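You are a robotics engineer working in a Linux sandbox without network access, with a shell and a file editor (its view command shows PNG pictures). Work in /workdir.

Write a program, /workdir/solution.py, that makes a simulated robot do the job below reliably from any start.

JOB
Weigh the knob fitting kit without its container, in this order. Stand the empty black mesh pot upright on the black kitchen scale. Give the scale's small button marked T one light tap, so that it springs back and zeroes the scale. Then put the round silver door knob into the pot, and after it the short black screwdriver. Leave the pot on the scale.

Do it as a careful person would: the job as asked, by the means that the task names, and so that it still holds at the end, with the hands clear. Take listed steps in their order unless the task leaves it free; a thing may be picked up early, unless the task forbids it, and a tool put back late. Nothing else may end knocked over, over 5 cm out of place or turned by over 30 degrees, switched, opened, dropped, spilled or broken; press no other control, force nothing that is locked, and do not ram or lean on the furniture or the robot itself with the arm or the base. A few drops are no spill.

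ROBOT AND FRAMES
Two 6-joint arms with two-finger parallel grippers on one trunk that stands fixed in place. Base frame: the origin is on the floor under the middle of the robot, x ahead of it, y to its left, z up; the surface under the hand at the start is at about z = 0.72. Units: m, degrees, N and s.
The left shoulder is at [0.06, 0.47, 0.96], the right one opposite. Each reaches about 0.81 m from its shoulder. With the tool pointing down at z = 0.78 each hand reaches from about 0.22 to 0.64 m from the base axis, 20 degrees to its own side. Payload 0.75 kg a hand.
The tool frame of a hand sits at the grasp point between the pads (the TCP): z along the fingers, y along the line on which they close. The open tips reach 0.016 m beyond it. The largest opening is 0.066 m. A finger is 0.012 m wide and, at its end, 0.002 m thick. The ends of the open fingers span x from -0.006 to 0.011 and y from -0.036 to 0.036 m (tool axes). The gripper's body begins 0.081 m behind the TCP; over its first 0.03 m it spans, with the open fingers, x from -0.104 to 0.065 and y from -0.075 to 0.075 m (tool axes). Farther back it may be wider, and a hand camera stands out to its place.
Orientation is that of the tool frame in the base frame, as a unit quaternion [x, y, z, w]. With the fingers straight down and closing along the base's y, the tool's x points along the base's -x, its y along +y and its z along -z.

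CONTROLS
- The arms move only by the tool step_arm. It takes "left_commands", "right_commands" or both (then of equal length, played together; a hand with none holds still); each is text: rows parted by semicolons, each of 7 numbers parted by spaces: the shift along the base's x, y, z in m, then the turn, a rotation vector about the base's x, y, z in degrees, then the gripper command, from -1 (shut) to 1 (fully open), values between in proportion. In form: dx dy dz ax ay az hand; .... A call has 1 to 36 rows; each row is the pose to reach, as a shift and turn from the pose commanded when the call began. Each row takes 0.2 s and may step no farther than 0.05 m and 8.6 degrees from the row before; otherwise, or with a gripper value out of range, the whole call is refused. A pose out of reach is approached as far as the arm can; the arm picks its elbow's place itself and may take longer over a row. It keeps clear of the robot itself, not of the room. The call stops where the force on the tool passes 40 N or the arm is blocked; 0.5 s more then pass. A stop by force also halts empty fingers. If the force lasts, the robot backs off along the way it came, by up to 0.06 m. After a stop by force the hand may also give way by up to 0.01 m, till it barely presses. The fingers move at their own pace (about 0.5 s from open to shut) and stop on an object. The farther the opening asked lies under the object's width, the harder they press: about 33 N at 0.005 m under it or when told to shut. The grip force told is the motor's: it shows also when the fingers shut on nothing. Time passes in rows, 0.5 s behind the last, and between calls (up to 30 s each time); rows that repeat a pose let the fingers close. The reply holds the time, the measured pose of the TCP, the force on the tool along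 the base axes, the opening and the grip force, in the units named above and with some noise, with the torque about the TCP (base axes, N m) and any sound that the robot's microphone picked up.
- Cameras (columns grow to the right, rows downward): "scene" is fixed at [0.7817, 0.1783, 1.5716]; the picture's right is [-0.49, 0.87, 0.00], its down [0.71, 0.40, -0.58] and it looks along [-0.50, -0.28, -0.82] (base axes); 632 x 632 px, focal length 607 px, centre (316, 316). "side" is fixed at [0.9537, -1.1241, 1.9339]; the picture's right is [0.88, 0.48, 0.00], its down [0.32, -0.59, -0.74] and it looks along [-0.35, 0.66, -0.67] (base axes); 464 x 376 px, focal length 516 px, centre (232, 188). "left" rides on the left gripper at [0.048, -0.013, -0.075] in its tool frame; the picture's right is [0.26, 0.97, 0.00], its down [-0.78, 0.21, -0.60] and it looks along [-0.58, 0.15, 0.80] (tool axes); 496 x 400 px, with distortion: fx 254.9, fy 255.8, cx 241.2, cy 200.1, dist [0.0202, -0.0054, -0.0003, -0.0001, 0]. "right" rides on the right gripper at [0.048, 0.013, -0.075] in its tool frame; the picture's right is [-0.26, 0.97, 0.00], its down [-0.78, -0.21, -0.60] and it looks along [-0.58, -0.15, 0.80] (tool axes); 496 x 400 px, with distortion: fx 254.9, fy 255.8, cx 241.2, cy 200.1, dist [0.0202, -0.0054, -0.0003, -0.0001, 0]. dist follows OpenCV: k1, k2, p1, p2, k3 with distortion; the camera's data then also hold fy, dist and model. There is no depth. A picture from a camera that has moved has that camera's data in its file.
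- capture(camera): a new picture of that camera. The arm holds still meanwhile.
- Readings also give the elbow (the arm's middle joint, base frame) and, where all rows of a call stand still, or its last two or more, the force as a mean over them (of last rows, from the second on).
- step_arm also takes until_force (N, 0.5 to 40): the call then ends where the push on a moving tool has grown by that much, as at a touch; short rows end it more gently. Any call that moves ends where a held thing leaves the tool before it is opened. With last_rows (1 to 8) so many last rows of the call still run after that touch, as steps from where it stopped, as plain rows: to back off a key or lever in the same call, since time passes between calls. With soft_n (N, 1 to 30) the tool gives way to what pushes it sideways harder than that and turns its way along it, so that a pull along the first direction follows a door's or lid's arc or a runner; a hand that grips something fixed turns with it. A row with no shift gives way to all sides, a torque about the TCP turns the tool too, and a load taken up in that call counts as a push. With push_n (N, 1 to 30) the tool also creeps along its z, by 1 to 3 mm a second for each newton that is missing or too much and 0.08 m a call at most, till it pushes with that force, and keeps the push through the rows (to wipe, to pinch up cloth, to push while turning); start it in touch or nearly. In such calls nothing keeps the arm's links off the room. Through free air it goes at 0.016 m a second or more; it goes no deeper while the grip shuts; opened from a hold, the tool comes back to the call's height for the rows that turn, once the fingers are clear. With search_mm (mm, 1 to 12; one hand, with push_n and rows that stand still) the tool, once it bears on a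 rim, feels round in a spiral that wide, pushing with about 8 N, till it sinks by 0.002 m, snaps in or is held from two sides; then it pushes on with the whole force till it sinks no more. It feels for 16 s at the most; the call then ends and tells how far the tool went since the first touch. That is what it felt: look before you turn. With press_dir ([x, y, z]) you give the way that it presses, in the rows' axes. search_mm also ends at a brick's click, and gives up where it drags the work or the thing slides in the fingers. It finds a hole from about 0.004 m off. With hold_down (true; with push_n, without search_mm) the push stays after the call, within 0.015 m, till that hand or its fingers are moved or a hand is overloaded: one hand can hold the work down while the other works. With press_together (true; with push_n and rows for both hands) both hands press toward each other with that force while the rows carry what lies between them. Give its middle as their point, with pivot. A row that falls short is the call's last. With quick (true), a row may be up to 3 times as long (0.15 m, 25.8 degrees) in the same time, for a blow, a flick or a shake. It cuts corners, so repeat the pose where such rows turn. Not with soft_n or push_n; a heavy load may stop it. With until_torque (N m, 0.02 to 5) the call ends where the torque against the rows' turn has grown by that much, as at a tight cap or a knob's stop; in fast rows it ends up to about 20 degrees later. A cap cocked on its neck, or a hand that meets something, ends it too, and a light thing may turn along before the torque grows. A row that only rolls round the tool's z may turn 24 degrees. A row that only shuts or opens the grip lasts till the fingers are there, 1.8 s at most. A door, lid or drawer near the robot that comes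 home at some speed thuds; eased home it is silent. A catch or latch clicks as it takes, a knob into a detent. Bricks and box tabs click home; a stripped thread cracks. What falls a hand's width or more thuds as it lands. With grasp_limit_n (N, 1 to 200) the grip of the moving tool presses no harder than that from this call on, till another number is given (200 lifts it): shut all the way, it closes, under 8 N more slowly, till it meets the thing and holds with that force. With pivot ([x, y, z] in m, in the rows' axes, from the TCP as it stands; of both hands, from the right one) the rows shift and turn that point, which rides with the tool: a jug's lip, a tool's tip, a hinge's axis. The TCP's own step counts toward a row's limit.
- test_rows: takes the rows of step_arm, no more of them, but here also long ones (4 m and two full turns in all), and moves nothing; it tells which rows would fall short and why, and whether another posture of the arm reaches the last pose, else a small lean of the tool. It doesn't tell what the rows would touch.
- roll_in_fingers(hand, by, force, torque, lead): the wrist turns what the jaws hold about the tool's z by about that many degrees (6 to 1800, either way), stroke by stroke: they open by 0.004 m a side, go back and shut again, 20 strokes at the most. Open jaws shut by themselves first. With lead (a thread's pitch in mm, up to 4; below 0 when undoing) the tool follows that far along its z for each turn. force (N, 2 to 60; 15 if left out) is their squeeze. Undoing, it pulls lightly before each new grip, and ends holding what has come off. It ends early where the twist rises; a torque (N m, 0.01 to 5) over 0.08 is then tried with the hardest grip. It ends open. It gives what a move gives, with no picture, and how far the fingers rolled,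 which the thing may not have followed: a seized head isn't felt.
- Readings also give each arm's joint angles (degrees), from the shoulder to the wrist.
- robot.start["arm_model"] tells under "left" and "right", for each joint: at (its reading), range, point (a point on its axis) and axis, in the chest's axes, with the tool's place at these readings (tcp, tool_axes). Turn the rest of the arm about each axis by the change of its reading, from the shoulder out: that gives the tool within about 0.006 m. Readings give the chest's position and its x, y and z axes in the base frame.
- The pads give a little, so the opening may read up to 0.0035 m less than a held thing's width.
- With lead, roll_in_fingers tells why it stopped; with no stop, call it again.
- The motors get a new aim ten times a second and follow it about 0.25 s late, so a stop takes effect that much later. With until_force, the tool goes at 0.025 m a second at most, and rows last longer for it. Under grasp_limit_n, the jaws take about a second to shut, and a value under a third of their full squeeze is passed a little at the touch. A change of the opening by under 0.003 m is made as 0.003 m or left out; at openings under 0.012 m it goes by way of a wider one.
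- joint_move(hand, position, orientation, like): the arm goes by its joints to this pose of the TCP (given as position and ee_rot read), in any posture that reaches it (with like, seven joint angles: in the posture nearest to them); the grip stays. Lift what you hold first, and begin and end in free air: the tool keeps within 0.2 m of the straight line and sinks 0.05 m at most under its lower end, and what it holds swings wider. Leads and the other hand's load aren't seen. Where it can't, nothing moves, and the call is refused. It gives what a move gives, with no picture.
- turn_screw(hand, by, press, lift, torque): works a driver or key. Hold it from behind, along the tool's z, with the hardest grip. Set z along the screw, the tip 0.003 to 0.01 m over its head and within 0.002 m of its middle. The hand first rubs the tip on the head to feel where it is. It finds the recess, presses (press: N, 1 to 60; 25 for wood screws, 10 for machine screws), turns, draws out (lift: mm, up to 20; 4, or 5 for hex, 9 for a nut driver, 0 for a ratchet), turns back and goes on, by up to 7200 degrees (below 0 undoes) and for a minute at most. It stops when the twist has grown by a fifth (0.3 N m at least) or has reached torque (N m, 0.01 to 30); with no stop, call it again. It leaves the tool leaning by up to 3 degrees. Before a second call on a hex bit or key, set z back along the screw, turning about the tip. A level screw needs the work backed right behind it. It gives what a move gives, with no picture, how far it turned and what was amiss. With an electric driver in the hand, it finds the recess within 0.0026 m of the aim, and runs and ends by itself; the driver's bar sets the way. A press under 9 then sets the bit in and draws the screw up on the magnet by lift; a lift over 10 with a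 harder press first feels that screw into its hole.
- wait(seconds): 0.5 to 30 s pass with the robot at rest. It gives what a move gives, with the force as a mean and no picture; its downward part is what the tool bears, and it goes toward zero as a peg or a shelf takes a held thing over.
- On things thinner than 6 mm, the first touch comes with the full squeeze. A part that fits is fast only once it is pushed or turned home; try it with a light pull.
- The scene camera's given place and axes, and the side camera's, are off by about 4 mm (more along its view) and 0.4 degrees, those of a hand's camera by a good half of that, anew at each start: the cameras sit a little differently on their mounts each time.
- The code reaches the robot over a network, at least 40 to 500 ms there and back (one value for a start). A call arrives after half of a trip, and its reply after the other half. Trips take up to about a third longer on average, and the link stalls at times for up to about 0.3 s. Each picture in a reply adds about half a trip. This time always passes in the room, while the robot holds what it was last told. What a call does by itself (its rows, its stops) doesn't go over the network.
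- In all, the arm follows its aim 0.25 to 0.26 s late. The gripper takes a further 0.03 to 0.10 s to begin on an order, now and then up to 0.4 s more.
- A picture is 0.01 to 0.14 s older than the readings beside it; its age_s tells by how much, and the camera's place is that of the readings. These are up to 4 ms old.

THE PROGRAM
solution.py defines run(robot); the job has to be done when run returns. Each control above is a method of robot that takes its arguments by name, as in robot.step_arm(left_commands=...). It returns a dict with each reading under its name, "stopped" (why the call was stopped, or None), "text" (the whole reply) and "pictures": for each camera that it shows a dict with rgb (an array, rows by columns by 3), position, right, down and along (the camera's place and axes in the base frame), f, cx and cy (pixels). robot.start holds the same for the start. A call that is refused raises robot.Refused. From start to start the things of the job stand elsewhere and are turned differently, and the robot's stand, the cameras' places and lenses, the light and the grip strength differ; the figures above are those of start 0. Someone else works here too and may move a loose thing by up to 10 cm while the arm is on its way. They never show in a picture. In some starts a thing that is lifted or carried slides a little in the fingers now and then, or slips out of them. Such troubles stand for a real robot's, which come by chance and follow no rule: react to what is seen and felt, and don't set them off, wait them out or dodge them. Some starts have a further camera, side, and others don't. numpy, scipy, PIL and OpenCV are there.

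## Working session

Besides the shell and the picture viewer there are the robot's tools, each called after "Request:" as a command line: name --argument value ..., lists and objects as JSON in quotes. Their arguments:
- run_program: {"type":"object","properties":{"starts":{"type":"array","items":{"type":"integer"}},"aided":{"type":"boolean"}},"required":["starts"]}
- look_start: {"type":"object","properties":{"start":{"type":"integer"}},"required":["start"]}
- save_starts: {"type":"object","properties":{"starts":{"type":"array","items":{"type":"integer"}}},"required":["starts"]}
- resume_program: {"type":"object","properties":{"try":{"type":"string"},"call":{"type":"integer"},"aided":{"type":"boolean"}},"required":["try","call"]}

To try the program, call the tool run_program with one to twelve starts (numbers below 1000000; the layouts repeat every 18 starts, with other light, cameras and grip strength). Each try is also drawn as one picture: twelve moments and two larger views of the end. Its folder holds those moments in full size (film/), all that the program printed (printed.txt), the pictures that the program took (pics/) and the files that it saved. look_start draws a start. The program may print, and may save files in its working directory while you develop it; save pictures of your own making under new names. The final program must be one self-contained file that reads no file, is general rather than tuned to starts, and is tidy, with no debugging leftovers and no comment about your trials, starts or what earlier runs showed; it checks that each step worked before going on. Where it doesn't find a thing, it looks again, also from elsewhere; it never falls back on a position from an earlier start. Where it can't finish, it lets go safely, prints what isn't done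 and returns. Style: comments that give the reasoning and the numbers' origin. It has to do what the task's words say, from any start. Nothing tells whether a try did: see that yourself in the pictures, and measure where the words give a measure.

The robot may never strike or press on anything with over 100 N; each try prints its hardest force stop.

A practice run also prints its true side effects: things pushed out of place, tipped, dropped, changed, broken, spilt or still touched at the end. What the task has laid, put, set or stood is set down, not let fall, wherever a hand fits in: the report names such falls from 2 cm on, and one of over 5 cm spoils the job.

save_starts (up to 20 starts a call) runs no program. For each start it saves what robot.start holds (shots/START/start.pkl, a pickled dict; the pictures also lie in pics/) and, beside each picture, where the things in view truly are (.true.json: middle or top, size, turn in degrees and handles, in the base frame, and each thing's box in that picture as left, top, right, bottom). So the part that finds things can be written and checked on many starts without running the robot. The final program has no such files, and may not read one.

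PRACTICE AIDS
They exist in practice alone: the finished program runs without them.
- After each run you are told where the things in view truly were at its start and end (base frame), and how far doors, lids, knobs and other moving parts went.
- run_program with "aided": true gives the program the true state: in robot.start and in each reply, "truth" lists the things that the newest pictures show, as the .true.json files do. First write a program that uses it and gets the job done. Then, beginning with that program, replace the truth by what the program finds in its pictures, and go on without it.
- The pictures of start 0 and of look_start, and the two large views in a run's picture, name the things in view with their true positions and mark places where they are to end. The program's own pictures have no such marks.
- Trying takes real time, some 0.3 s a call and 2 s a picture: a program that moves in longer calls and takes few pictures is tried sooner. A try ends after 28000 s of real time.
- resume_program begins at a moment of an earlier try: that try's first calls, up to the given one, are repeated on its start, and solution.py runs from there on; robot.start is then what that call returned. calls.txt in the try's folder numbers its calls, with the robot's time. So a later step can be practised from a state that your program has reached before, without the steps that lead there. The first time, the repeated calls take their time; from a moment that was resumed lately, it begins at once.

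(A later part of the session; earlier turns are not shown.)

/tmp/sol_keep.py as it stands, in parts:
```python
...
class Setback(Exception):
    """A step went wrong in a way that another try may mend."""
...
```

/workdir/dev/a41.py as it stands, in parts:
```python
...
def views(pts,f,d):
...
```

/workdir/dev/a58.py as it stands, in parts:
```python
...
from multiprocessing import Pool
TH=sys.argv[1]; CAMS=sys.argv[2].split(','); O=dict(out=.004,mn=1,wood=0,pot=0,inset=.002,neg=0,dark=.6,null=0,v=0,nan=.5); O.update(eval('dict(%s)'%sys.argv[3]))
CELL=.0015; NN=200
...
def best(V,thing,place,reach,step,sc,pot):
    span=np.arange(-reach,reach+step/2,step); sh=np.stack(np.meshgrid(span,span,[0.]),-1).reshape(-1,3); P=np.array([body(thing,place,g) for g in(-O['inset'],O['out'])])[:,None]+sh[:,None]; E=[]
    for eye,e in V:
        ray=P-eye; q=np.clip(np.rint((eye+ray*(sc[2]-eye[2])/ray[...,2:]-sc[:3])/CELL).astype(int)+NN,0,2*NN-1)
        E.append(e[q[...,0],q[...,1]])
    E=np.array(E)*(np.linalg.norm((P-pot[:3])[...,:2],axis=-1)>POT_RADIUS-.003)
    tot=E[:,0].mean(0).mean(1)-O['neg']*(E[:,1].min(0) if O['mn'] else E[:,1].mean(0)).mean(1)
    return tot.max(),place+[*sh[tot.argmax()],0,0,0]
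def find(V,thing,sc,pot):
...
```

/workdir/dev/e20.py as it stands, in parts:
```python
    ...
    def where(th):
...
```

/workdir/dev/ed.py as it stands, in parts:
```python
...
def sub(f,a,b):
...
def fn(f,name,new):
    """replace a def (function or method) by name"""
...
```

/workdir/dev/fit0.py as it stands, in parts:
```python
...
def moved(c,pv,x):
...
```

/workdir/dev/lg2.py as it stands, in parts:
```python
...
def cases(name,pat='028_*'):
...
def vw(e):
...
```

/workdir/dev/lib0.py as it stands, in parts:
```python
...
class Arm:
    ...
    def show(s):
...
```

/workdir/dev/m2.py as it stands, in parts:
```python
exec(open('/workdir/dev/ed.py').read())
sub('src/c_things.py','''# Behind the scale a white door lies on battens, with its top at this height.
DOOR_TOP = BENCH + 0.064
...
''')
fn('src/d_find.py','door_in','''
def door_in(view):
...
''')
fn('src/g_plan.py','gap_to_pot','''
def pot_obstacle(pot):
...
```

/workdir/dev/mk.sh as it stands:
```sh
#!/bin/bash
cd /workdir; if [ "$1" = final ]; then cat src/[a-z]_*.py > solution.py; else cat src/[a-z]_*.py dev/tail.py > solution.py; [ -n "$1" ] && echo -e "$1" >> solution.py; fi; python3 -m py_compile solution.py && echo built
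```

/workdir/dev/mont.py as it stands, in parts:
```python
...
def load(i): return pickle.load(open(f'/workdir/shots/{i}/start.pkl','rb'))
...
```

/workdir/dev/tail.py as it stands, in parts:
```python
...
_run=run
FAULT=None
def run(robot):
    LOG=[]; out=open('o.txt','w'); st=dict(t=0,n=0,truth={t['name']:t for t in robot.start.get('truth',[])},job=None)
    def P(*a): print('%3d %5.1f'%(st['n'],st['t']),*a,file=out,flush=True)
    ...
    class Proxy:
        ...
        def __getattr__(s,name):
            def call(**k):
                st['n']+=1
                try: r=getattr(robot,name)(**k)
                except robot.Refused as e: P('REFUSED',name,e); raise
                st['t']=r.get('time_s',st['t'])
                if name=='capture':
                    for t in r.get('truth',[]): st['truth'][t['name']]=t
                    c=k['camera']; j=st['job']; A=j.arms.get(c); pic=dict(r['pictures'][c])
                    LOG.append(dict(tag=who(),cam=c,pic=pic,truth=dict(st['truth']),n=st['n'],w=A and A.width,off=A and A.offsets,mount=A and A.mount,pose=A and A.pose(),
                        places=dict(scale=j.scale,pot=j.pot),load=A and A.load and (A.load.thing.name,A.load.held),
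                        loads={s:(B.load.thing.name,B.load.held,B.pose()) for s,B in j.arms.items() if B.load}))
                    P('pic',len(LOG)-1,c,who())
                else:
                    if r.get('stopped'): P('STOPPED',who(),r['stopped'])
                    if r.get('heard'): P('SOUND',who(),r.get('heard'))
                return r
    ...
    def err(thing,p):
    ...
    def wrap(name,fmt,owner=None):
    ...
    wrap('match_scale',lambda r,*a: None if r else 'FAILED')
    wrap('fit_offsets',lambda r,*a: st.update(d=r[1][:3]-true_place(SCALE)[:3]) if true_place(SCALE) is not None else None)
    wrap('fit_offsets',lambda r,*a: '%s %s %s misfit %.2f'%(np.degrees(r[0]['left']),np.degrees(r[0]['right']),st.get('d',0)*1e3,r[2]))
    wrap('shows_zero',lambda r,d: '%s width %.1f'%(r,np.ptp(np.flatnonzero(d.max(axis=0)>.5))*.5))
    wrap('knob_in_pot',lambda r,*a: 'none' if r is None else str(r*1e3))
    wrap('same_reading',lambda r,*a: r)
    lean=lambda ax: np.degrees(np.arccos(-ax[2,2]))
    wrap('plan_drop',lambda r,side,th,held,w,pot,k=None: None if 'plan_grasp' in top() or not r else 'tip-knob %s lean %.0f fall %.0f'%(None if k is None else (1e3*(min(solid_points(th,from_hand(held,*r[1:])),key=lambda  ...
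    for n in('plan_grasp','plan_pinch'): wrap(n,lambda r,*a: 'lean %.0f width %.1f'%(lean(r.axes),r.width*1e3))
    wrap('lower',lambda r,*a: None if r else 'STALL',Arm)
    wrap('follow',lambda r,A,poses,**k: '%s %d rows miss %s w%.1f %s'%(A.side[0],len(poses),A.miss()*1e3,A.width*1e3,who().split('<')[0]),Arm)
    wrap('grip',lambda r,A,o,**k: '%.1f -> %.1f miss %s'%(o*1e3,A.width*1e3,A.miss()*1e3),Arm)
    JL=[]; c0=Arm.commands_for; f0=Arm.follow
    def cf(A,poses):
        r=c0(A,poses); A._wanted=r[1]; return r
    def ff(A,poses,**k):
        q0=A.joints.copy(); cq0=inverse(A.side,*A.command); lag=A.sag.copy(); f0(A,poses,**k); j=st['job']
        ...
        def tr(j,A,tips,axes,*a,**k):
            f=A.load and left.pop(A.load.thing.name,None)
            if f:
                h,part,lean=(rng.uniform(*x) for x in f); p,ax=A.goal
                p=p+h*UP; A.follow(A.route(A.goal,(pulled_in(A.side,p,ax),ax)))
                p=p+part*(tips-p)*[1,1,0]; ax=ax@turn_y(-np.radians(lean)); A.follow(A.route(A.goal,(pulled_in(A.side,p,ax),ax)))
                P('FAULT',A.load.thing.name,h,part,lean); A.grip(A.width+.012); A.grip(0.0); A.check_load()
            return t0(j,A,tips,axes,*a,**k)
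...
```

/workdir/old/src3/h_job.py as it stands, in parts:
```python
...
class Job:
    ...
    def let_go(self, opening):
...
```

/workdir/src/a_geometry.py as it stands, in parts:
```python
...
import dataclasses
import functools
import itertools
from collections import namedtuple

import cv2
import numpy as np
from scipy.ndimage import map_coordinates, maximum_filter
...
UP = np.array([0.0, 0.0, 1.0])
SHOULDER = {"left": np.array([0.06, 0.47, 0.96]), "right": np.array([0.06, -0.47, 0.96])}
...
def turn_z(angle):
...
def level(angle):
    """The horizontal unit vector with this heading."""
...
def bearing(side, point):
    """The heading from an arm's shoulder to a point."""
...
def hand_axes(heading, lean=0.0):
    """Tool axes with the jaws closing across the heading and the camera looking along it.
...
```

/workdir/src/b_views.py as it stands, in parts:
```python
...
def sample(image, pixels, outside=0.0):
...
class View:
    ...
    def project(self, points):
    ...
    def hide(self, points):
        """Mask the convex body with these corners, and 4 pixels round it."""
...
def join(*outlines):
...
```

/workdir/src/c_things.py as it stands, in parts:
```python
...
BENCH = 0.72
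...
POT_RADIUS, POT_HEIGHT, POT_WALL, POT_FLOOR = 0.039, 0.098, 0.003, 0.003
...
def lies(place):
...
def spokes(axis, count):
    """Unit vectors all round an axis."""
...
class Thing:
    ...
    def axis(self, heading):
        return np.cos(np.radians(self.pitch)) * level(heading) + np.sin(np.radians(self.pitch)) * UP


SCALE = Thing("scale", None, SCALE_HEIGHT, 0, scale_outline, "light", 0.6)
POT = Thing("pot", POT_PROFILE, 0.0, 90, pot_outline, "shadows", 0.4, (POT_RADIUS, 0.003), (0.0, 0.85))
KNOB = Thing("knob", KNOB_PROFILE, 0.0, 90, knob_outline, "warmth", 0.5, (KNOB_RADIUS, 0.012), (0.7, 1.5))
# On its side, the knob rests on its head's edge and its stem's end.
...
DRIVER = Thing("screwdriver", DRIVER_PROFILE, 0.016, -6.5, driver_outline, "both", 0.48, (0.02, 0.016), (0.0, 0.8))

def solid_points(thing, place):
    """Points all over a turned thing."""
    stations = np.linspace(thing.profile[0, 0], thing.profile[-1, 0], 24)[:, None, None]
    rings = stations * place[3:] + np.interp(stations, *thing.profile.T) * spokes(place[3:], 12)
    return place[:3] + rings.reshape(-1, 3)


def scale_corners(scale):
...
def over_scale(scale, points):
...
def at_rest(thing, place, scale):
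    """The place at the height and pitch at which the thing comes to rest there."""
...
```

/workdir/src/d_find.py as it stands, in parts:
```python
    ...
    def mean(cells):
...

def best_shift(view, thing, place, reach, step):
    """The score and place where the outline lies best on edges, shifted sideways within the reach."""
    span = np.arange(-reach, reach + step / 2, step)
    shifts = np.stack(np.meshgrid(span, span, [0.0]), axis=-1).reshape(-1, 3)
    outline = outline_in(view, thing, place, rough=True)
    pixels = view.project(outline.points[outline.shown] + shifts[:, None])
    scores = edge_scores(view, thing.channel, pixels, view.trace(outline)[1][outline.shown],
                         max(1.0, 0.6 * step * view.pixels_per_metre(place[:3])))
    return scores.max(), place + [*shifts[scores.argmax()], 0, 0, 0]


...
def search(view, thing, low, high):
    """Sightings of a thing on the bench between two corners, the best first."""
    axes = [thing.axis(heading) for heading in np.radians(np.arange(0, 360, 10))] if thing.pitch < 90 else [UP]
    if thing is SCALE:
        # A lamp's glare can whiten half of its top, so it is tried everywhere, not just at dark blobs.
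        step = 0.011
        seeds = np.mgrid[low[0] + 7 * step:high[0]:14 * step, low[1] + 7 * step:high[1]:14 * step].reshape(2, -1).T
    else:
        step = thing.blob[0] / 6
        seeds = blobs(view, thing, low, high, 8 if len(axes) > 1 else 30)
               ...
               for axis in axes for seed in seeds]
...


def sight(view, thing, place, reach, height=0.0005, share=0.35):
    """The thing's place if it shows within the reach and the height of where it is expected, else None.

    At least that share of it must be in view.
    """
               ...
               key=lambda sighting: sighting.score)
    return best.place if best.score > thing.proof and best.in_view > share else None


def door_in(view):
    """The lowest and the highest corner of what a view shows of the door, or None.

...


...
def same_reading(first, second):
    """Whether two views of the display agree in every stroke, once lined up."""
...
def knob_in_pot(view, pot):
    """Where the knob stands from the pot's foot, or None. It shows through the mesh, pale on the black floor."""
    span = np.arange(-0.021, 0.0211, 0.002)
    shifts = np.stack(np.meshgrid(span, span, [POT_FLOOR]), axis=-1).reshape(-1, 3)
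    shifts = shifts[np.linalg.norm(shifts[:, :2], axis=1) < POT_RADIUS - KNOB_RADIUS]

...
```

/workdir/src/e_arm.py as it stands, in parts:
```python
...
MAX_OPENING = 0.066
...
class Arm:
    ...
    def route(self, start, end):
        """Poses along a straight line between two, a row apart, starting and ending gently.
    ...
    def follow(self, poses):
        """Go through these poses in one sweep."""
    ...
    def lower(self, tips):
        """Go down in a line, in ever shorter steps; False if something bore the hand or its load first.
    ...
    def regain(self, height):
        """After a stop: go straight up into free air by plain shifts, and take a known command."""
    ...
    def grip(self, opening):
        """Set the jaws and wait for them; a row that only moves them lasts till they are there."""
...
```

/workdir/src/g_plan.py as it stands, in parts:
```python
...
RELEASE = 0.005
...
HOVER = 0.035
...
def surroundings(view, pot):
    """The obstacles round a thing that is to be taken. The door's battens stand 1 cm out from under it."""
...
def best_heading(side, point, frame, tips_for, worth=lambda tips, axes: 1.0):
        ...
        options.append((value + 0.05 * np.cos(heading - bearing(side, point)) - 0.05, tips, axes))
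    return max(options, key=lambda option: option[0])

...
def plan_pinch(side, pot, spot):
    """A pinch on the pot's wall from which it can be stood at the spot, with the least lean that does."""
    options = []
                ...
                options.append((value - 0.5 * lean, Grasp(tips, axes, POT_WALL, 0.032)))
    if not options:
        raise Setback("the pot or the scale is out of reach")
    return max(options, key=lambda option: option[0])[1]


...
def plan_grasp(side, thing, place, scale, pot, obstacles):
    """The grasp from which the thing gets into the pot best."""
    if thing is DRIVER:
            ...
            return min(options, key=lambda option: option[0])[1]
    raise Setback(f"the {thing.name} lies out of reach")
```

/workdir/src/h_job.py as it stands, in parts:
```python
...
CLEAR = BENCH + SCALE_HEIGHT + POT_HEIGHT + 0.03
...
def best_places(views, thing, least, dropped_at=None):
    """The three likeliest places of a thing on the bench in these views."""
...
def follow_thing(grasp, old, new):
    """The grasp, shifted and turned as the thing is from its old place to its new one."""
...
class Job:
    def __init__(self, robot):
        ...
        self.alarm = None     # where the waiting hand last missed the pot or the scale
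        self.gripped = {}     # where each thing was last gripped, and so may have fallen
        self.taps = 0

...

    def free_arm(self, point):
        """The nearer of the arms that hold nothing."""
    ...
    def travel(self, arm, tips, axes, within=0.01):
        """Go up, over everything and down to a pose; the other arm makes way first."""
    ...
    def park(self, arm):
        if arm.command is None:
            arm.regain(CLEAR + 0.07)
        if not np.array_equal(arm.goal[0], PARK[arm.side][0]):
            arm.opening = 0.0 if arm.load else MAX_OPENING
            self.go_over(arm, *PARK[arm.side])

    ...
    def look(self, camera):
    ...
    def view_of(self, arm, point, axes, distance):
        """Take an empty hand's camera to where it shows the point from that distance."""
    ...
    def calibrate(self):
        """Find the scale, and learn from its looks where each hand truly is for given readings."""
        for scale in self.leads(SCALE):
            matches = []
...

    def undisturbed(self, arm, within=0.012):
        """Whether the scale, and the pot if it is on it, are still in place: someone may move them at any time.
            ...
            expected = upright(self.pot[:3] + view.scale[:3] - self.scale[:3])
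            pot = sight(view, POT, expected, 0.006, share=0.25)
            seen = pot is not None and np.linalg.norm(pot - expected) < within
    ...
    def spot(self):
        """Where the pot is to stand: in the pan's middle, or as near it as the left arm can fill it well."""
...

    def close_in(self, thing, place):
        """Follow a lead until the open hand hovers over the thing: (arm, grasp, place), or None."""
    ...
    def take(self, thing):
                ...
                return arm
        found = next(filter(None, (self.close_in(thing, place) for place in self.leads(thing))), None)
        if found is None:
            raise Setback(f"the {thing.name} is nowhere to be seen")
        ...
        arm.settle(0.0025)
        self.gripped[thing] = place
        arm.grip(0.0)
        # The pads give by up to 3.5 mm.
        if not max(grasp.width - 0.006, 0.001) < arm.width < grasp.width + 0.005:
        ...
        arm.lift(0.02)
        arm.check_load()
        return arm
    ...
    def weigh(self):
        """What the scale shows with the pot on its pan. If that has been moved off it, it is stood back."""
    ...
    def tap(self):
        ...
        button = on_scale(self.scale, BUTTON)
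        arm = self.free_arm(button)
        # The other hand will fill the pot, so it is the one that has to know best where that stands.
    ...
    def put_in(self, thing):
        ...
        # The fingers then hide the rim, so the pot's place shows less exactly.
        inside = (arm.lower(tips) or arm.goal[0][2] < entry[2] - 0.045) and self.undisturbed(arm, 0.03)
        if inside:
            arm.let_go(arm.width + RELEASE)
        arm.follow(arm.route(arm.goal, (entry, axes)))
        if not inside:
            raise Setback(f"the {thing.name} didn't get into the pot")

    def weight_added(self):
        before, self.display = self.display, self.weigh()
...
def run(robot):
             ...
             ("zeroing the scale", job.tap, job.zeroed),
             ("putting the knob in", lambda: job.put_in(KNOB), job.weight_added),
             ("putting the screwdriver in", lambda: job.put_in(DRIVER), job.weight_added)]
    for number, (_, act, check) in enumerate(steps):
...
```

```bash
cd /workdir
python3 - <<'E'
import sys; sys.path.insert(0,'dev')
from ed import *
sub('src/c_things.py','''def solid_points(thing, place):
    """Points all over a turned thing."""
    stations = np.linspace(thing.profile[0, 0], thing.profile[-1, 0], 24)[:, None, None]
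    rings = stations * place[3:] + np.interp(stations, *thing.profile.T) * spokes(place[3:], 12)
    return place[:3] + rings.reshape(-1, 3)
''','''def solid_points(thing, place, margin=0.0):
    """Points all over a turned thing, or that far outside it."""
    stations = np.linspace(thing.profile[0, 0], thing.profile[-1, 0], 24)[:, None, None]
    radii = np.interp(stations, *thing.profile.T) + margin
    stations += np.linspace(-margin, margin, 24)[:, None, None]
    return place[:3] + (stations * place[3:] + radii * spokes(place[3:], 12)).reshape(-1, 3)
''')
sub('src/d_find.py','''def best_shift(view, thing, place, reach, step):
    """The score and place where the outline lies best on edges, shifted sideways within the reach."""
    span = np.arange(-reach, reach + step / 2, step)
    shifts = np.stack(np.meshgrid(span, span, [0.0]), axis=-1).reshape(-1, 3)
''','''def level_shifts(reach, step):
    span = np.arange(-reach, reach + step / 2, step)
    return np.stack(np.meshgrid(span, span, [0.0]), axis=-1).reshape(-1, 3)


def best_shift(view, thing, place, reach, step):
    """The score and place where the outline lies best on edges, shifted sideways within the reach."""
    shifts = level_shifts(reach, step)
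''')
sub('src/d_find.py','''    span = np.arange(-0.021, 0.0211, 0.002)
    shifts = np.stack(np.meshgrid(span, span, [POT_FLOOR]), axis=-1).reshape(-1, 3)
''','''    shifts = level_shifts(0.021, 0.002) + POT_FLOOR * UP
''')
sub('src/d_find.py','''def door_in(view):''','''def compared(view, before, thing, was):
    """The view with an image of what has changed since its camera's earlier one, in which the thing was elsewhere.

    The camera is put right by where it showed the scale; None if it didn't.
    """
    scale = sight(before, SCALE, view.scale, 0.02)
    if scale is None:
        return None
    view, before = copy.deepcopy(view), copy.deepcopy(before)
    for each in (view, before):
        each.eye += view.scale[:3] - scale[:3]
    before.hide(solid_points(thing, was))
    # A hand comes back to its waiting place within a few millimetres, which this warp makes up for.
    warp = cv2.getPerspectiveTransform(*(each.project(scale_corners(view.scale)).astype(np.float32) for each in (before, view)))

    def warped(image):
        return cv2.warpPerspective(image, warp, image.shape[::-1])

    lighter, warmer = (view.images[channel] - warped(before.images[channel]) for channel in ("shadows", "warmth"))
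    lighter -= np.median(lighter)
    # What has only darkened may be a shadow, so it counts less. The grain reaches 0.5, the things 3 and more.
    change = np.hypot(np.maximum(lighter, -0.6 * lighter), 1.5 * (warmer - np.median(warmer)))
    seen = (1 - view.hidden) * warped(1 - before.hidden) > 0.99
    view.images["change"] = np.where(seen, np.clip((change - 0.5) / 2.5, 0, 1), 0.5)
    return view


def find_by_change(views, thing, pot):
    """The place on or at the scale, beside the pot, where a thing's body fills what has changed; or None.

    A black thing on the black scale has no outline to search for. Seen from several sides,
    though, all of its body has changed in every view, and the air round it hasn't in some.
    """
    scale = views[0].scale

    def fit(place, reach, step):
        place, shifts = at_rest(thing, place, scale), level_shifts(reach, step)
        points = np.array([solid_points(thing, place, margin)[::2] for margin in (-0.002, 0.007)])[:, None] + shifts[:, None]
        change = np.array([sample(view.images["change"], view.project(points), 0.5) for view in views])
        change *= np.linalg.norm((points - pot[:3])[..., :2], axis=-1) > POT_RADIUS - POT_WALL
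        scores = (change[:, 0].mean(axis=0) - 0.5 * change[:, 1].min(axis=0)).mean(axis=1)
        return scores.max(), place + [*shifts[scores.argmax()], 0, 0, 0]

    def polish(place):
        for reach, step, turn in ((0.008, 0.002, 8), (0.004, 0.001, 3), (0.002, 0.001, 2)):
            score, place = max((fit(np.concatenate([place[:3], turn_z(angle) @ place[3:]]), reach, step)
                                for angle in np.radians(turn * np.arange(-2, 3))), key=itemgetter(0))
        return score, place

    guesses = [fit(np.concatenate([scale[:3] + shift, axis]), 0.015, 0.006)
               for shift in level_shifts(0.126, 0.036) for axis in thing.axes(20)]
    score, place = max((polish(place) for _, place in heapq.nlargest(4, guesses, key=itemgetter(0))), key=itemgetter(0))
    # The thing scores 0.68 or more; other changes, such as the display's, up to 0.58.
    return at_rest(thing, place, scale) if score > 0.63 else None


def door_in(view):''')
sub('src/a_geometry.py','import functools\nimport itertools\nfrom collections import namedtuple\n','import functools\nimport heapq\nimport itertools\nfrom collections import namedtuple\nfrom operator import itemgetter\n')
sub('src/c_things.py','''        return np.cos(np.radians(self.pitch)) * level(heading) + np.sin(np.radians(self.pitch)) * UP
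''','''        return np.cos(np.radians(self.pitch)) * level(heading) + np.sin(np.radians(self.pitch)) * UP

    def axes(self, step):
        """The ways its axis may point, so many degrees apart."""
        return [self.axis(heading) for heading in np.radians(np.arange(0, 360, step))] if self.pitch < 90 else [UP]
''')
sub('src/d_find.py','''    axes = [thing.axis(heading) for heading in np.radians(np.arange(0, 360, 10))] if thing.pitch < 90 else [UP]
''','''    axes = thing.axes(10)
''')
E
cat > dev/a59.py <<'E'
exec(open('/workdir/dev/lg2.py').read())
from multiprocessing import Pool
TH=sys.argv[1]; CAMS=sys.argv[2].split(','); th=DRIVER if TH!='knob' else KNOB
def one(a):
    c,ref=a; p=c['place']; t=time.time(); V=[]
    for cam in CAMS:
        if cam in c['G']:
            v=vw(c['G'][cam]); v.scale=c['scale']; V.append(compared(v,vw(ref['G'][cam]),th,ref['place']))
    V=[v for v in V if v]; q=find_by_change(V,th,c['pot'])
    if q is None: return c['id'],len(V),99,99,99,99,time.time()-t
    d=(q-p)[:3]*1e3; h=np.arctan2(p[4],p[3])
    return c['id'],len(V),d@level(h),d@level(h+np.pi/2),d[2],np.degrees(np.angle(complex(*q[3:5])/complex(*p[3:5]))) if lies(p) and lies(q) else 0,time.time()-t
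C=list(cases(TH)); refs={}; ALL={}
for run in glob.glob('runs/028_*'):
    k=run.split('start')[-1]; ALL[k]=pickle.load(open(run+'/data.pkl','rb')); refs[k]=[c for c in ALL[k] if c['thing']==TH][0]
J=[(c,refs[c['id'].split(':')[0]]) for c in C if not c['id'].startswith('1000')]
if len(sys.argv)>3:
    J=[]
    for k,D in ALL.items():
        c=D[0]; c.update(id=k,scale=c['G']['top']['places']['scale'],pot=c['G']['top']['places']['pot']); r=[c for c in D if c['thing']=='screwdriver'][0]; r.update({x:c[x] for x in('id','scale','pot')}); J+=[(c,r),(r,c)]
R=Pool(2).map(one,J)
for r in R:
    if abs(r[2])>6 or abs(r[3])>4 or abs(r[5])>10: print('%8s %d al%4.0f ac%4.0f z%3.0f a%4.0f %.0fs'%r)
print(len(R),np.percentile(np.abs([r[2:] for r in R]),[50,90],axis=0))
E
export OMP_NUM_THREADS=1; python3 dev/a59.py screwdriver scene,left,right
```

```text
  1005:5 3 al -18 ac   4 z -5 a   1 6s
  1005:7 3 al -12 ac -16 z-16 a  18 6s
 1005:11 3 al   2 ac   4 z  0 a  -3 6s
  1012:4 3 al   1 ac   3 z  0 a -11 5s
  1012:6 3 al   2 ac   6 z  0 a -12 4s
  1027:4 3 al   1 ac   4 z  0 a  -4 6s
  1027:7 3 al   1 ac   4 z  0 a  -9 5s
40 [[1.22 1.4  0.   2.5  4.95]
 [4.93 4.15 1.1  9.   5.89]]
```

```bash
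cd /workdir && python3 - <<'E'
s=open('dev/a58.py').read()
s=s.replace("""    tot=E[:,0].mean(0).mean(1)-O['neg']*(E[:,1].min(0) if O['mn'] else E[:,1].mean(0)).mean(1)
""","""    S=np.isfinite(E); k=O['k']
    tot=((np.nan_to_num(E[:,0]).sum(0)+.5*k)/(S[:,0].sum(0)+k)).mean(1)-O['neg']*np.nan_to_num(np.fmin.reduce(E[:,1],0),nan=.5).mean(1)
""").replace("O=dict(out=.004,","O=dict(k=.2,out=.007,").replace("neg=0,","neg=.5,").replace("nan=.5); O","nan=np.nan); O")
open('dev/a60.py','w').write(s)
E
export OMP_NUM_THREADS=1; for o in pot=0 pot=1 pot=1,k=.02 pot=1,neg=.8 ; do python3 dev/a60.py screwdriver scene,left,right $o; done;python3 dev/a60.py screwdriver scene,side,left,right pot=1;  python3 dev/a60.py screwdriver scene,left,right pot=1,null=1
```

```text
3 pot=0 n 40 good 33 bad 2 score [0.66 0.69 0.76 0.85] p90 [5.02 3.18 1.1  9.1 ]
3 pot=1 n 40 good 25 bad 10 score [0.59 0.65 0.71 0.84] p90 [ 8.42  5.74  1.1  21.1 ]
3 pot=1,k=.02 n 40 good 26 bad 8 score [0.61 0.68 0.74 0.87] p90 [ 8.82  3.83  1.1  21.1 ]
3 pot=1,neg=.8 n 40 good 21 bad 13 score [0.51 0.55 0.61 0.77] p90 [ 8.88  5.91  1.59 65.3 ]
Still running in the background as job /tmp/bash_jobs.1000/0de79c8e3d13 (pid 9335).
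```

```bash
cd /workdir && python3 - <<'E'
import sys; sys.path.insert(0,'dev')
from ed import *
fn('src/d_find.py','compared','''
def compared(view, before, moved):
    """The view with an image of what has changed since its camera's earlier one, but for the bodies known to have moved.

    The camera is put right by where it showed the scale; None if it didn't.
    """
    scale = sight(before, SCALE, view.scale, 0.02)
    if scale is None:
        return None
    view, before = copy.deepcopy(view), copy.deepcopy(before)
    for each in (view, before):
        each.eye += view.scale[:3] - scale[:3]
    for body in moved:
        view.hide(body)
    # A hand comes back to its waiting place within a few millimetres, which this warp makes up for.
    corners = [each.project(scale_corners(view.scale)).astype(np.float32) for each in (before, view)]

    def warped(image):
        return cv2.warpPerspective(image, cv2.getPerspectiveTransform(*corners), image.shape[::-1])

    lighter, warmer = (view.images[channel] - warped(before.images[channel]) for channel in ("shadows", "warmth"))
    lighter -= np.median(lighter)
    # What has only darkened may be a shadow, so it counts less. The grain reaches 0.5, the things 3 and more.
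    change = np.hypot(np.maximum(lighter, -0.6 * lighter), 1.5 * (warmer - np.median(warmer)))
    seen = (1 - view.hidden) * warped(1 - before.hidden) > 0.99
    view.images["change"] = np.where(seen, np.clip((change - 0.5) / 2.5, 0, 1), np.nan)
    return view
''')
sub('src/d_find.py','''        change = np.array([sample(view.images["change"], view.project(points), 0.5) for view in views])
        change *= np.linalg.norm((points - pot[:3])[..., :2], axis=-1) > POT_RADIUS - POT_WALL
        scores = (change[:, 0].mean(axis=0) - 0.5 * change[:, 1].min(axis=0)).mean(axis=1)
''','''        change = np.array([sample(view.images["change"], view.project(points), np.nan) for view in views])
        body, air = (change * (np.linalg.norm((points - pot[:3])[..., :2], axis=-1) > POT_RADIUS - POT_WALL)).swapaxes(0, 1)
        # A point that no view shows counts as half changed.
        scores = ((np.nansum(body, axis=0) + 0.1) / (np.isfinite(body).sum(axis=0) + 0.2)
                  - 0.5 * np.nan_to_num(np.fmin.reduce(air), nan=0.5)).mean(axis=1)
''')
sub('src/d_find.py','''    # The thing scores 0.68 or more; other changes, such as the display's, up to 0.58.
    return at_rest(thing, place, scale) if score > 0.63 else None
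''','''    # The thing scores 0.6 or more; other changes, such as the display's, up to 0.5.
    near = over_scale(scale, solid_points(thing, place, 0.01)).any()
    return at_rest(thing, place, scale) if score > 0.57 and near else None
''')
sub('dev/a59.py',"th,ref['place']))","[solid_points(th,ref['place'])]))")
E
cat /tmp/bash_jobs.1000/0de79c8e3d13/stdout | tail -2; export OMP_NUM_THREADS=1; python3 dev/a59.py screwdriver scene,left,right
```

```text
3 pot=1,k=.02 n 40 good 26 bad 8 score [0.61 0.68 0.74 0.87] p90 [ 8.82  3.83  1.1  21.1 ]
3 pot=1,neg=.8 n 40 good 21 bad 13 score [0.51 0.55 0.61 0.77] p90 [ 8.88  5.91  1.59 65.3 ]
  1005:5 3 al -18 ac   4 z -5 a   1 13s
  1005:7 3 al -12 ac -16 z-16 a  18 13s
 1005:11 3 al   2 ac   5 z  0 a  -3 15s
  1010:5 3 al  99 ac  99 z 99 a  99 15s
  1010:9 3 al  99 ac  99 z 99 a  99 16s
  1012:4 3 al   1 ac   3 z  0 a -11 15s
  1012:6 3 al   2 ac   6 z  0 a -12 16s
  1027:4 3 al   1 ac   6 z  0 a  -6 8s
  1027:7 3 al   1 ac   4 z  0 a  -9 12s
40 [[ 1.34  1.48  0.    3.   13.77]
 [ 6.53  5.84  4.1  11.1  16.15]]
```

```bash
cd /workdir && cat /tmp/bash_jobs.1000/0de79c8e3d13/stdout | tail -2; python3 - <<'E'
import sys; sys.path.insert(0,'dev')
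from ed import *
H='src/h_job.py'
sub(H,'''        self.gripped = {}     # where each thing was last gripped, and so may have fallen
''','''        self.gripped = {}     # where each thing was last gripped, until it has been set down in the pot
        self.before = {}      # for each thing: the survey before its first grip, and its place and the pot's then
''')
fn(H,'leads','''
    def survey(self):
        """The views of all cameras, with the hands at their waiting places."""
        for arm in self.arms.values():
            self.park(arm)
        return {name: self.look(name) for name in [*self.fixed_cameras, *self.arms]}

    def leads(self, thing, survey):
        """Places where a thing may be: first what the fixed cameras show, then what the hands' do."""
        if thing is POT and self.pot is not None:
            yield self.pot
        gripped = self.gripped.get(thing)
        # Small things fill few pixels of the fixed cameras, so fainter signs are followed up too.
        yield from best_places([survey[name] for name in self.fixed_cameras], thing, 0.65 * thing.proof, gripped)
        if gripped is not None:
            yield gripped
        for side in self.arms:
            yield from best_places([survey[side]], thing, thing.proof, gripped)
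        # Between them, these views show every part of the bench past the fingers.
        for y, x in itertools.product((0.2, 0.01, 0.38, -0.2, -0.38), (0.45, 0.34)):
            point = np.array([x, y, BENCH])
            view = self.view_of(self.free_arms(point)[0], point, hand_axes(0.0, -0.1), 0.36)
            yield from best_places([view], thing, thing.proof, gripped)

    def fallen_at_scale(self, thing, survey):
        """Where a thing that has slipped lies on or against the scale, outside the pot; or None."""
        if thing not in self.before or thing is POT:
            return None
        before, was, pot = self.before[thing]
        moved = [solid_points(thing, was)]
        if np.linalg.norm(pot - self.pot) > 0.003:
            moved += [solid_points(POT, pot), solid_points(POT, self.pot)]
        views = list(filter(None, (compared(survey[name], before[name], moved) for name in survey)))
        return find_by_change(views, thing, self.pot) if views else None
''')
sub(H,'for scale in self.leads(SCALE):','for scale in self.leads(SCALE, self.survey()):')
fn(H,'free_arm','''
    def free_arms(self, point):
        """The arms that hold nothing, the nearer first."""
        return sorted((arm for arm in self.arms.values() if not arm.load),
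                      key=lambda arm: np.linalg.norm(point[:3] - SHOULDER[arm.side]))
''')
sub(H,'arm = self.free_arm(button)','arm = self.free_arms(button)[0]')
fn(H,'close_in','''
    def plan(self, arms, thing, place, view):
        """The first of the arms that can take the thing and get it to its goal, and that grasp."""
        for arm in arms:
            if thing is POT:
                grasp = plan_pinch(arm.side, place, self.spot())
            else:
                grasp = plan_grasp(arm.side, thing, place, self.scale, self.pot, surroundings(view, self.pot))
            if grasp:
                return arm, grasp
        raise Setback(f"the {thing.name} lies out of reach")

    def close_in(self, thing, place, certain=False):
        """Follow a lead until the open hand hovers over the thing: (arm, grasp, place), or None.

        A certain place holds even where the thing's outline doesn't show.
        """
        planned = None
        for _ in range(5):
            arms = self.free_arms((place[:3] + self.spot()) / 2 if thing is POT else place)
            middle = place[:3] + (POT_HEIGHT / 2 * UP if thing is POT else 0)
            view = self.view_of(arms[0], middle, hand_axes(bearing(arms[0].side, middle), 0.1), 0.26)
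            seen = sight(view, thing, place, 0.02, share=0.7)
            if seen is not None:
                # Found again where it was, it hasn't been moved: it only doesn't show from the hover.
                certain |= planned is not None and np.linalg.norm(seen[:3] - planned[:3]) < 0.003
                place = planned = seen
            elif not certain:
                # It may have been moved; what shows at a picture's edge is first looked at squarely.
                place = next(iter(best_places([view], thing, thing.proof, self.gripped.get(thing))), None)
                if place is None:
                    return None
                continue
            arm, grasp = self.plan(arms, thing, place, view)
            arm.opening = grasp.opening
            self.travel(arm, grasp.tips + HOVER * UP, grasp.axes, 0.004)
            seen = sight(self.look(arm.side), thing, place, 0.01, height=0.003)
            if seen is not None:
                return arm, follow_thing(grasp, place, seen), seen
            if certain:
                return arm, grasp, place
        return None
''')
sub(H,'''        found = next(filter(None, (self.close_in(thing, place) for place in self.leads(thing))), None)
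''','''        survey = self.survey()
        fallen = self.fallen_at_scale(thing, survey)
        if fallen is not None:
            found = self.close_in(thing, fallen, certain=True)
        else:
            found = next(filter(None, (self.close_in(thing, place) for place in self.leads(thing, survey))), None)
''')
sub(H,'''        self.gripped[thing] = place
''','''        self.gripped[thing] = place
        self.before.setdefault(thing, (survey, place, self.pot))
''')
sub(H,'''        if inside:
            arm.let_go(arm.width + RELEASE)
''','''        if inside:
            arm.let_go(arm.width + RELEASE)
            del self.gripped[thing]
''')
fn(H,'weight_added','''
    def is_in(self, thing):
        """Whether the scale shows a new weight, and not because the thing has fallen onto it beside the pot."""
        display = self.weigh()
        if any(arm.load for arm in self.arms.values()) or same_reading(self.display, display):
            return False
        if thing in self.gripped and self.fallen_at_scale(thing, self.survey()) is not None:
            return False
        self.display = display
        return True
''')
sub(H,'lambda: job.put_in(KNOB), job.weight_added','lambda: job.put_in(KNOB), lambda: job.is_in(KNOB)')
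sub(H,'lambda: job.put_in(DRIVER), job.weight_added','lambda: job.put_in(DRIVER), lambda: job.is_in(DRIVER)')
G='src/g_plan.py'
sub(G,'''    if not options:
        raise Setback("the pot or the scale is out of reach")
    return max(options, key=lambda option: option[0])[1]
''','''    return max(options, key=itemgetter(0))[1] if options else None
''')
sub(G,'with the least lean that does."""','with the least lean that does; or None."""')
sub(G,'''    raise Setback(f"the {thing.name} lies out of reach")
''','''    return None
''')
sub(G,'"""The grasp from which the thing gets into the pot best."""','"""The grasp from which the thing gets into the pot best, or None."""')
E
sed -i 's/key=lambda option: option\[0\])/key=itemgetter(0))/' src/g_plan.py; grep -n "free_arm(" src/*; grep -n "lambda" src/*.py | cut -c1-150 | grep "key="
```

```text
4 pot=1 n 40 good 32 bad 3 score [0.59 0.65 0.74 0.86] p90 [ 6.23  2.51  0.78 12.  ]
3 pot=1,null=1 n 12 good 0 bad 12 score [0.33 0.33 0.36 0.57] p90 [283.57 306.68  32.9    0.  ]
src/d_find.py:103:    for score, place in sorted(guesses, key=lambda guess: -guess[0]):
src/d_find.py:110:    return sorted(sightings, key=lambda sighting: -sighting.score)
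src/d_find.py:123:    guesses.sort(key=lambda guess: -guess[0])
src/d_find.py:125:               key=lambda sighting: sighting.score)
src/g_plan.py:122:    value, tips, axes, _ = max(options, key=lambda option: option[0] - 0.5 * option[3] + (option[0] > 0))
src/h_job.py:25:    for sighting in sorted(sightings, key=lambda sighting: -sighting.score):
src/h_job.py:58:                      key=lambda arm: np.linalg.norm(point[:3] - SHOULDER[arm.side]))
```

```bash
cd /workdir && python3 - <<'E'
import sys; sys.path.insert(0,'dev')
from ed import *
H='src/h_job.py'
sub(H,"# where each thing was last gripped, until it has been set down in the pot","# where each thing was last gripped, as long as it may have fallen since")
sub(H,'''        inside = (arm.lower(tips) or arm.goal[0][2] < entry[2] - 0.045) and self.undisturbed(arm, 0.03)
        if inside:
            arm.let_go(arm.width + RELEASE)
            del self.gripped[thing]
        arm.follow(arm.route(arm.goal, (entry, axes)))
        if not inside:
            raise Setback(f"the {thing.name} didn't get into the pot")
''','''        if ((arm.lower(tips) or arm.goal[0][2] < entry[2] - 0.045) and arm.holds()
                and self.undisturbed(arm, within=0.03, proof=0.2)):
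            arm.let_go(arm.width + RELEASE)
            del self.gripped[thing]
        arm.follow(arm.route(arm.goal, (entry, axes)))
        if arm.load:
            raise Setback(f"the {thing.name} didn't get into the pot")
''')
sub(H,'def undisturbed(self, arm, within=0.012):','def undisturbed(self, arm, within=0.012, proof=POT.proof):')
sub(H,'sight(view, POT, expected, 0.006, share=0.25)','sight(view, POT, expected, 0.006, share=0.25, proof=proof)')
sub('src/d_find.py','def sight(view, thing, place, reach, height=0.0005, share=0.35):','def sight(view, thing, place, reach, height=0.0005, share=0.35, proof=None):')
sub('src/d_find.py','At least that share of it must be in view.','At least that share of it must be in view, with the score given as proof, or else the thing\'s own.')
sub('src/d_find.py','best.score > thing.proof and best.in_view','best.score > (proof or thing.proof) and best.in_view')
fn('src/e_arm.py','check_load','''
    def holds(self):
        """The thinnest thing, the pot's mesh, holds the jaws 2 mm apart."""
        return self.width > 0.001

    def check_load(self):
        if not self.holds():
            raise Setback(f"the {self.load.thing.name} slipped out of the hand")
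''')
sub(H,'''                    if arm.command is None:
                        arm.regain(CLEAR + 0.07)
                    if arm.width < 0.001:
                        arm.load = None
''','''                    if not arm.holds():
                        arm.load = None
                    # An empty hand that was left low rises before it opens, since the pot may be near.
                    if arm.command is None or (arm.goal[0][2] < CLEAR and not arm.load):
                        arm.regain(CLEAR + 0.07)
''')
s=open('dev/tail.py').read()
s=s.replace("FAULT=None\n","FAULT=None; SLIP={}\n")
s=s.replace("""                st['n']+=1
""","""                st['n']+=1
                if name=='step_arm' and SLIP and st['job']:
                    key=next(iter(k)); A=st['job'].arms[key.split('_')[0]]; R=[r.split() for r in k[key].split(';')]
                    if A.load and len(R)>12 and SLIP.get(A.load.thing.name) and A.goal[0][2]<.85:
                        rng=np.random.default_rng(int(abs(robot.start['left_position'][0])*1e6)+st['n']); i=int(rng.uniform(*SLIP[A.load.thing.name].pop(0))*len(R))
                        R+=[list(R[-1]) for _ in range(min(i+6,36)-len(R))]
                        for r in R[i:i+2]: r[6]='%.3f'%(2*(A.width+.014)/MAX_OPENING-1)
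                        k[key]=';'.join(' '.join(r) for r in R); P('SLIP',A.load.thing.name,'row',i,'of',len(R))
""")
s=s.replace("wrap(n,lambda r,*a: 'lean %.0f width %.1f'%(lean(r.axes),r.width*1e3))","wrap(n,lambda r,*a: 'NONE' if r is None else 'lean %.0f width %.1f'%(lean(r.axes),r.width*1e3))\n    wrap('find_by_change',lambda r,V,th,pot: '%d views %s %s'%(len(V),None if r is None else ((r[:3]-V[0].scale[:3])*1e3).round(),err(th,r)))")
s=s.replace("A.grip(0.0); A.check_load()","A.grip(0.0); A.check_load()")
open('dev/tail.py','w').write(s)
E
grep -n "check_load" src/h_job.py; dev/mk.sh; cat dev/sum.py dev/o.sh
```

```text
308:        arm.check_load()
320:        arm.check_load()
379:        arm.check_load()
built
# one-line summaries of tries
import sys,pickle,glob,re,numpy as np
for d in sorted(sum([glob.glob('/workdir/runs/'+p) for p in sys.argv[1].split()],[])):
    o=open(d+'/o.txt').read().split('\n'); pr=open(d+'/printed.txt').read().strip()
    print('==',d.split('/')[-1],'calls',o[-2].split()[0],'clicks',sum('click' in l for l in o),pr)
    for l in o:
        if 'SETBACK' in l or 'REFUSED' in l or 'FAILED' in l or ('SOUND' in l and 'click' not in l) or 'NONE' in l: print('   ',re.sub(' +',' ',l)[:130])
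    sc={}
    for l in o:
        m=re.search(r'sight (\w+) s([\d.]+).*\[(\w+)\]',l)
        if m: sc.setdefault(m[1][:3]+'/'+m[3][:4],[]).append(float(m[2]))
    print('    min',' '.join('%s %.2f'%(k,min(v)) for k,v in sc.items()))
#!/bin/bash
# o.sh RUN [from_call] [to_call]: log without plain moves
awk -v a=${2:-0} -v b=${3:-9999} '$1>=a && $1<=b' /workdir/runs/$1/o.txt | grep -v " follow " | sed 's/  */ /g' | cut -c1-${W:-150}
```

Request:
resume_program --try "025_start37" --call 0 --aided true

```text
refused: call: 1 to 117 in that try
```

Request:
run_program --starts '[37]' --aided true

```text
start 37: the program ran to its end; ended at 266 s after 136 calls; force stops 0; side effects: none; picture: runs/029_start37/film.png
truly, at the start (base frame, m): pen pot middle [0.447, -0.16, 0.769], turned 10.0 degrees; kitchen scale pan top [0.468, 0.0, 0.738], turned -90.0 degrees; kitchen scale tare button middle [0.364, -0.055, 0.739], slid to -0.0 (shut 0.0, open 0.002); spare door knob middle [0.358, 0.274, 0.734], turned -78.0 degrees; stubby screwdriver middle [0.496, 0.202, 0.736], turned 42.0 degrees; kitchen scale middle [0.45, 0.0, 0.729], turned -90.0 degrees; screwdriver battery middle [0.671, 0.41, 0.741], turned 8.0 degrees
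truly, at the end (base frame, m): pen pot middle [0.471, 0.001, 0.787], turned -24.0 degrees; kitchen scale pan top [0.468, 0.0, 0.738], turned -90.0 degrees; kitchen scale tare button middle [0.364, -0.055, 0.739], slid to -0.0 (shut 0.0, open 0.002); spare door knob middle [0.481, -0.017, 0.756], turned -91.0 degrees; stubby screwdriver middle [0.473, 0.002, 0.788], turned -165.0 degrees; screwdriver battery middle [0.671, 0.41, 0.741], turned 8.0 degrees; cordless screwdriver middle [0.661, 0.486, 0.741], turned 8.0 degrees; left door release clip middle [0.772, -0.515, 0.812], turned to -0.0 degrees (shut 0.0, open 16.0)
truly, parts that move: kitchen scale tare button slides from 0 (shut) to 2 (open) mm: -0 at the start, -0 to -0 on the way, -0 at the end; screwdriver bit holder turns from 0 (shut) to 360 (open) degrees: 0 at the start, 0 to 0 on the way, 0 at the end; left door release clip turns from 0 (shut) to 16 (open) degrees: -0 at the start, -0 to -0 on the way, -0 at the end; screwdriver reverse button slides from 0 (shut) to 3 (open) mm: -0 at the start, -0 to -0 on the way, -0 at the end; screwdriver forward button slides from 0 (shut) to 3 (open) mm: -0 at the start, -0 to -0 on the way, -0 at the end
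```

```bash
cd /workdir && dev/o.sh 029_start37 75 140 | grep -v " pic " | head -70
```

```text
 75 155.1 sight knob s0.93 v1.00 [-1.9 -0.4 -0.5] a0 tilt0 [close_in] 
 75 155.1 plan_grasp lean 0 width 15.8 (0.8s)
 77 159.6 sight knob s0.92 v1.00 [-2.6 -0.1 1.6] a0 tilt0 [close_in] 
 84 167.0 grip 0.0 -> 14.4 miss [-0.3 0.9 -0.7] 
 85 168.2 plan_drop tip-knob None lean 18 fall 39 
 87 173.6 sight scale s1.00 v0.95 [-1.7 -8.2 -1. ] a1 tilt0 [undisturbed] 
 87 173.6 sight pot s0.60 v0.96 [-3.9 -8.9 -1.6] a0 tilt0 [undisturbed] 
 96 182.0 sight scale s1.00 v0.89 [ -1.8 -10.6 0. ] a0 tilt0 [undisturbed] 
 96 182.0 sight pot s0.55 v0.40 [ 0.4 7.2 -0.5] a0 tilt0 [undisturbed] (0.5s)
 97 184.3 grip 19.4 -> 19.2 miss [ 0. -1.9 -0.3] 
100 188.8 sight scale s0.94 v0.96 [-0.7 -0.1 0.2] a1 tilt0 [inspect] 
100 188.8 sight pot s0.66 v1.00 [ 0.5 0.5 -0.4] a0 tilt0 [inspect] (0.8s)
100 188.8 knob_in_pot [ 11. -19. 3.] 
100 188.8 same_reading False 
105 196.1 search screwdriver s0.88 [10.4 -4.5 -0. ] a1 tilt0 | s0.41 [11.6 -5.9 0. ] a163 tilt0 | s0.33 [-121.8 -246.4 0. ] a46 tilt0 (2.4s)
105 196.1 search screwdriver s0.68 [ 9.3 -12.7 0. ] a1 tilt0 | s0.53 [212.3 182.3 0. ] a33 tilt0 | s0.48 [214.2 182.1 0. ] a3 tilt0 (2.1s)
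107 207.8 sight screwdriver s0.80 v1.00 [-2. -0.9 -0.5] a1 tilt0 [close_in] (0.6s)
107 207.8 plan_grasp lean 16 width 34.3 (0.6s)
109 215.7 sight screwdriver s0.75 v1.00 [-0.8 0.4 -1.9] a1 tilt0 [close_in] (0.7s)
116 223.6 grip 0.0 -> 34.8 miss [ 0.4 -1.4 0.1] 
117 224.7 plan_drop tip-knob [-19.5 17.4] lean 57 fall 28 
122 238.7 sight scale s1.00 v0.95 [ -1.4 -10.4 -0.5] a0 tilt0 [undisturbed] 
122 238.7 sight pot s0.65 v0.98 [-2.9 -9.6 -0.8] a0 tilt0 [undisturbed] (0.6s)
131 247.4 sight scale s1.00 v0.91 [ -1.4 -10.5 -0.5] a0 tilt0 [undisturbed] 
131 247.4 sight pot s0.56 v0.52 [ 0.6 5.2 -1.1] a0 tilt0 [undisturbed] (0.8s)
132 249.9 grip 39.8 -> 39.6 miss [-0.7 0.2 -3.9] 
135 258.5 sight scale s0.88 v0.96 [-0.4 -0.3 0.3] a1 tilt0 [inspect] 
135 258.5 sight pot s0.63 v1.00 [-0.5 0.4 0.6] a0 tilt0 [inspect] (0.7s)
135 258.5 knob_in_pot [ 9. -21. 3.] 
135 258.5 same_reading False 
```

View /workdir/runs/029_start37/film.png

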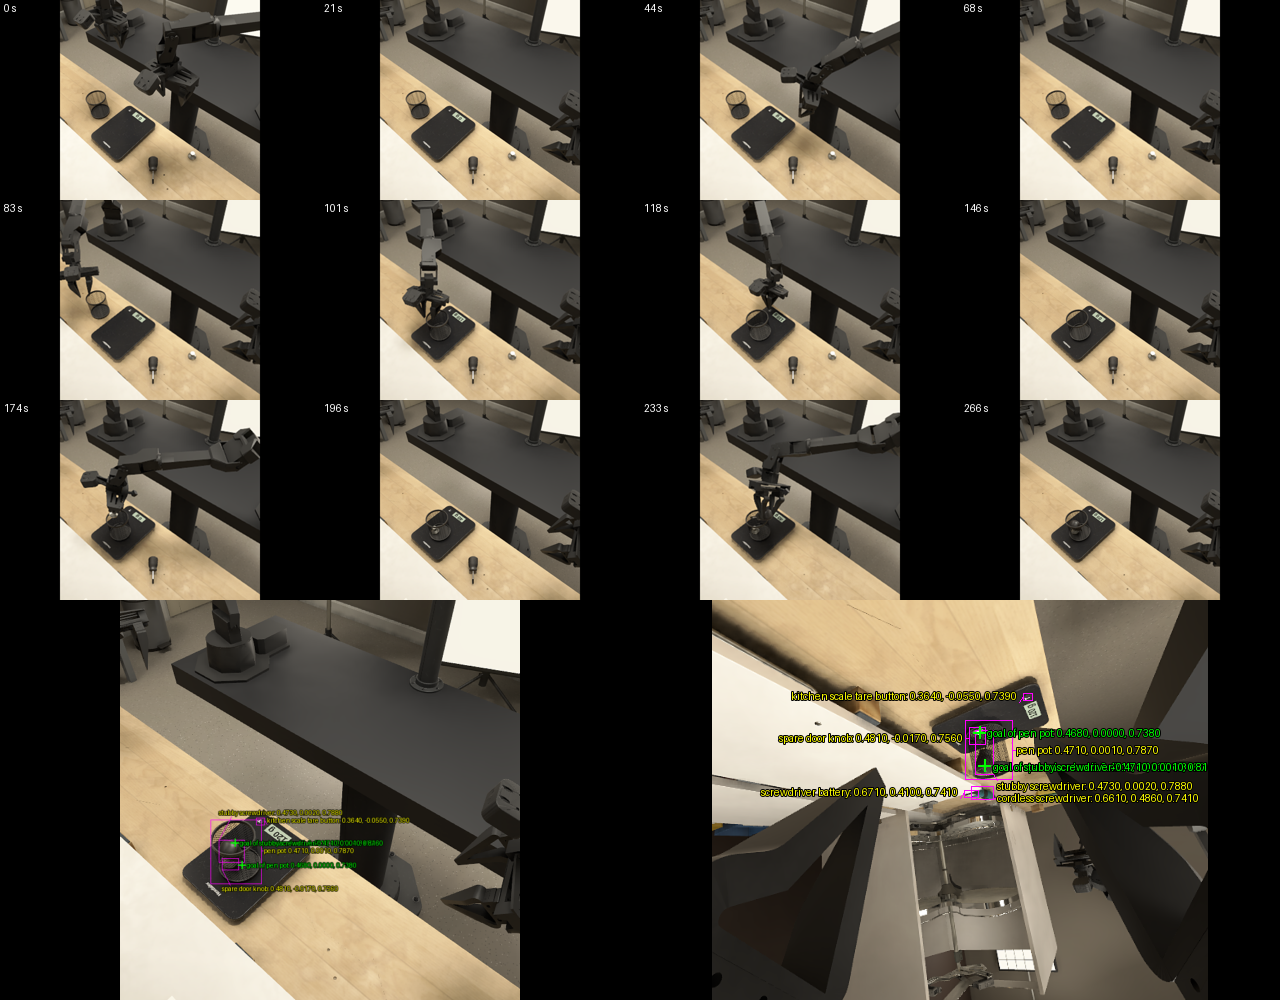

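```bash
cd /workdir && mkdir -p old/src7 && cp src/* old/src7/ && dev/mk.sh "SLIP={'screwdriver':[(.25,.7)],'knob':[(.25,.7)]}"
```

```text
built
```

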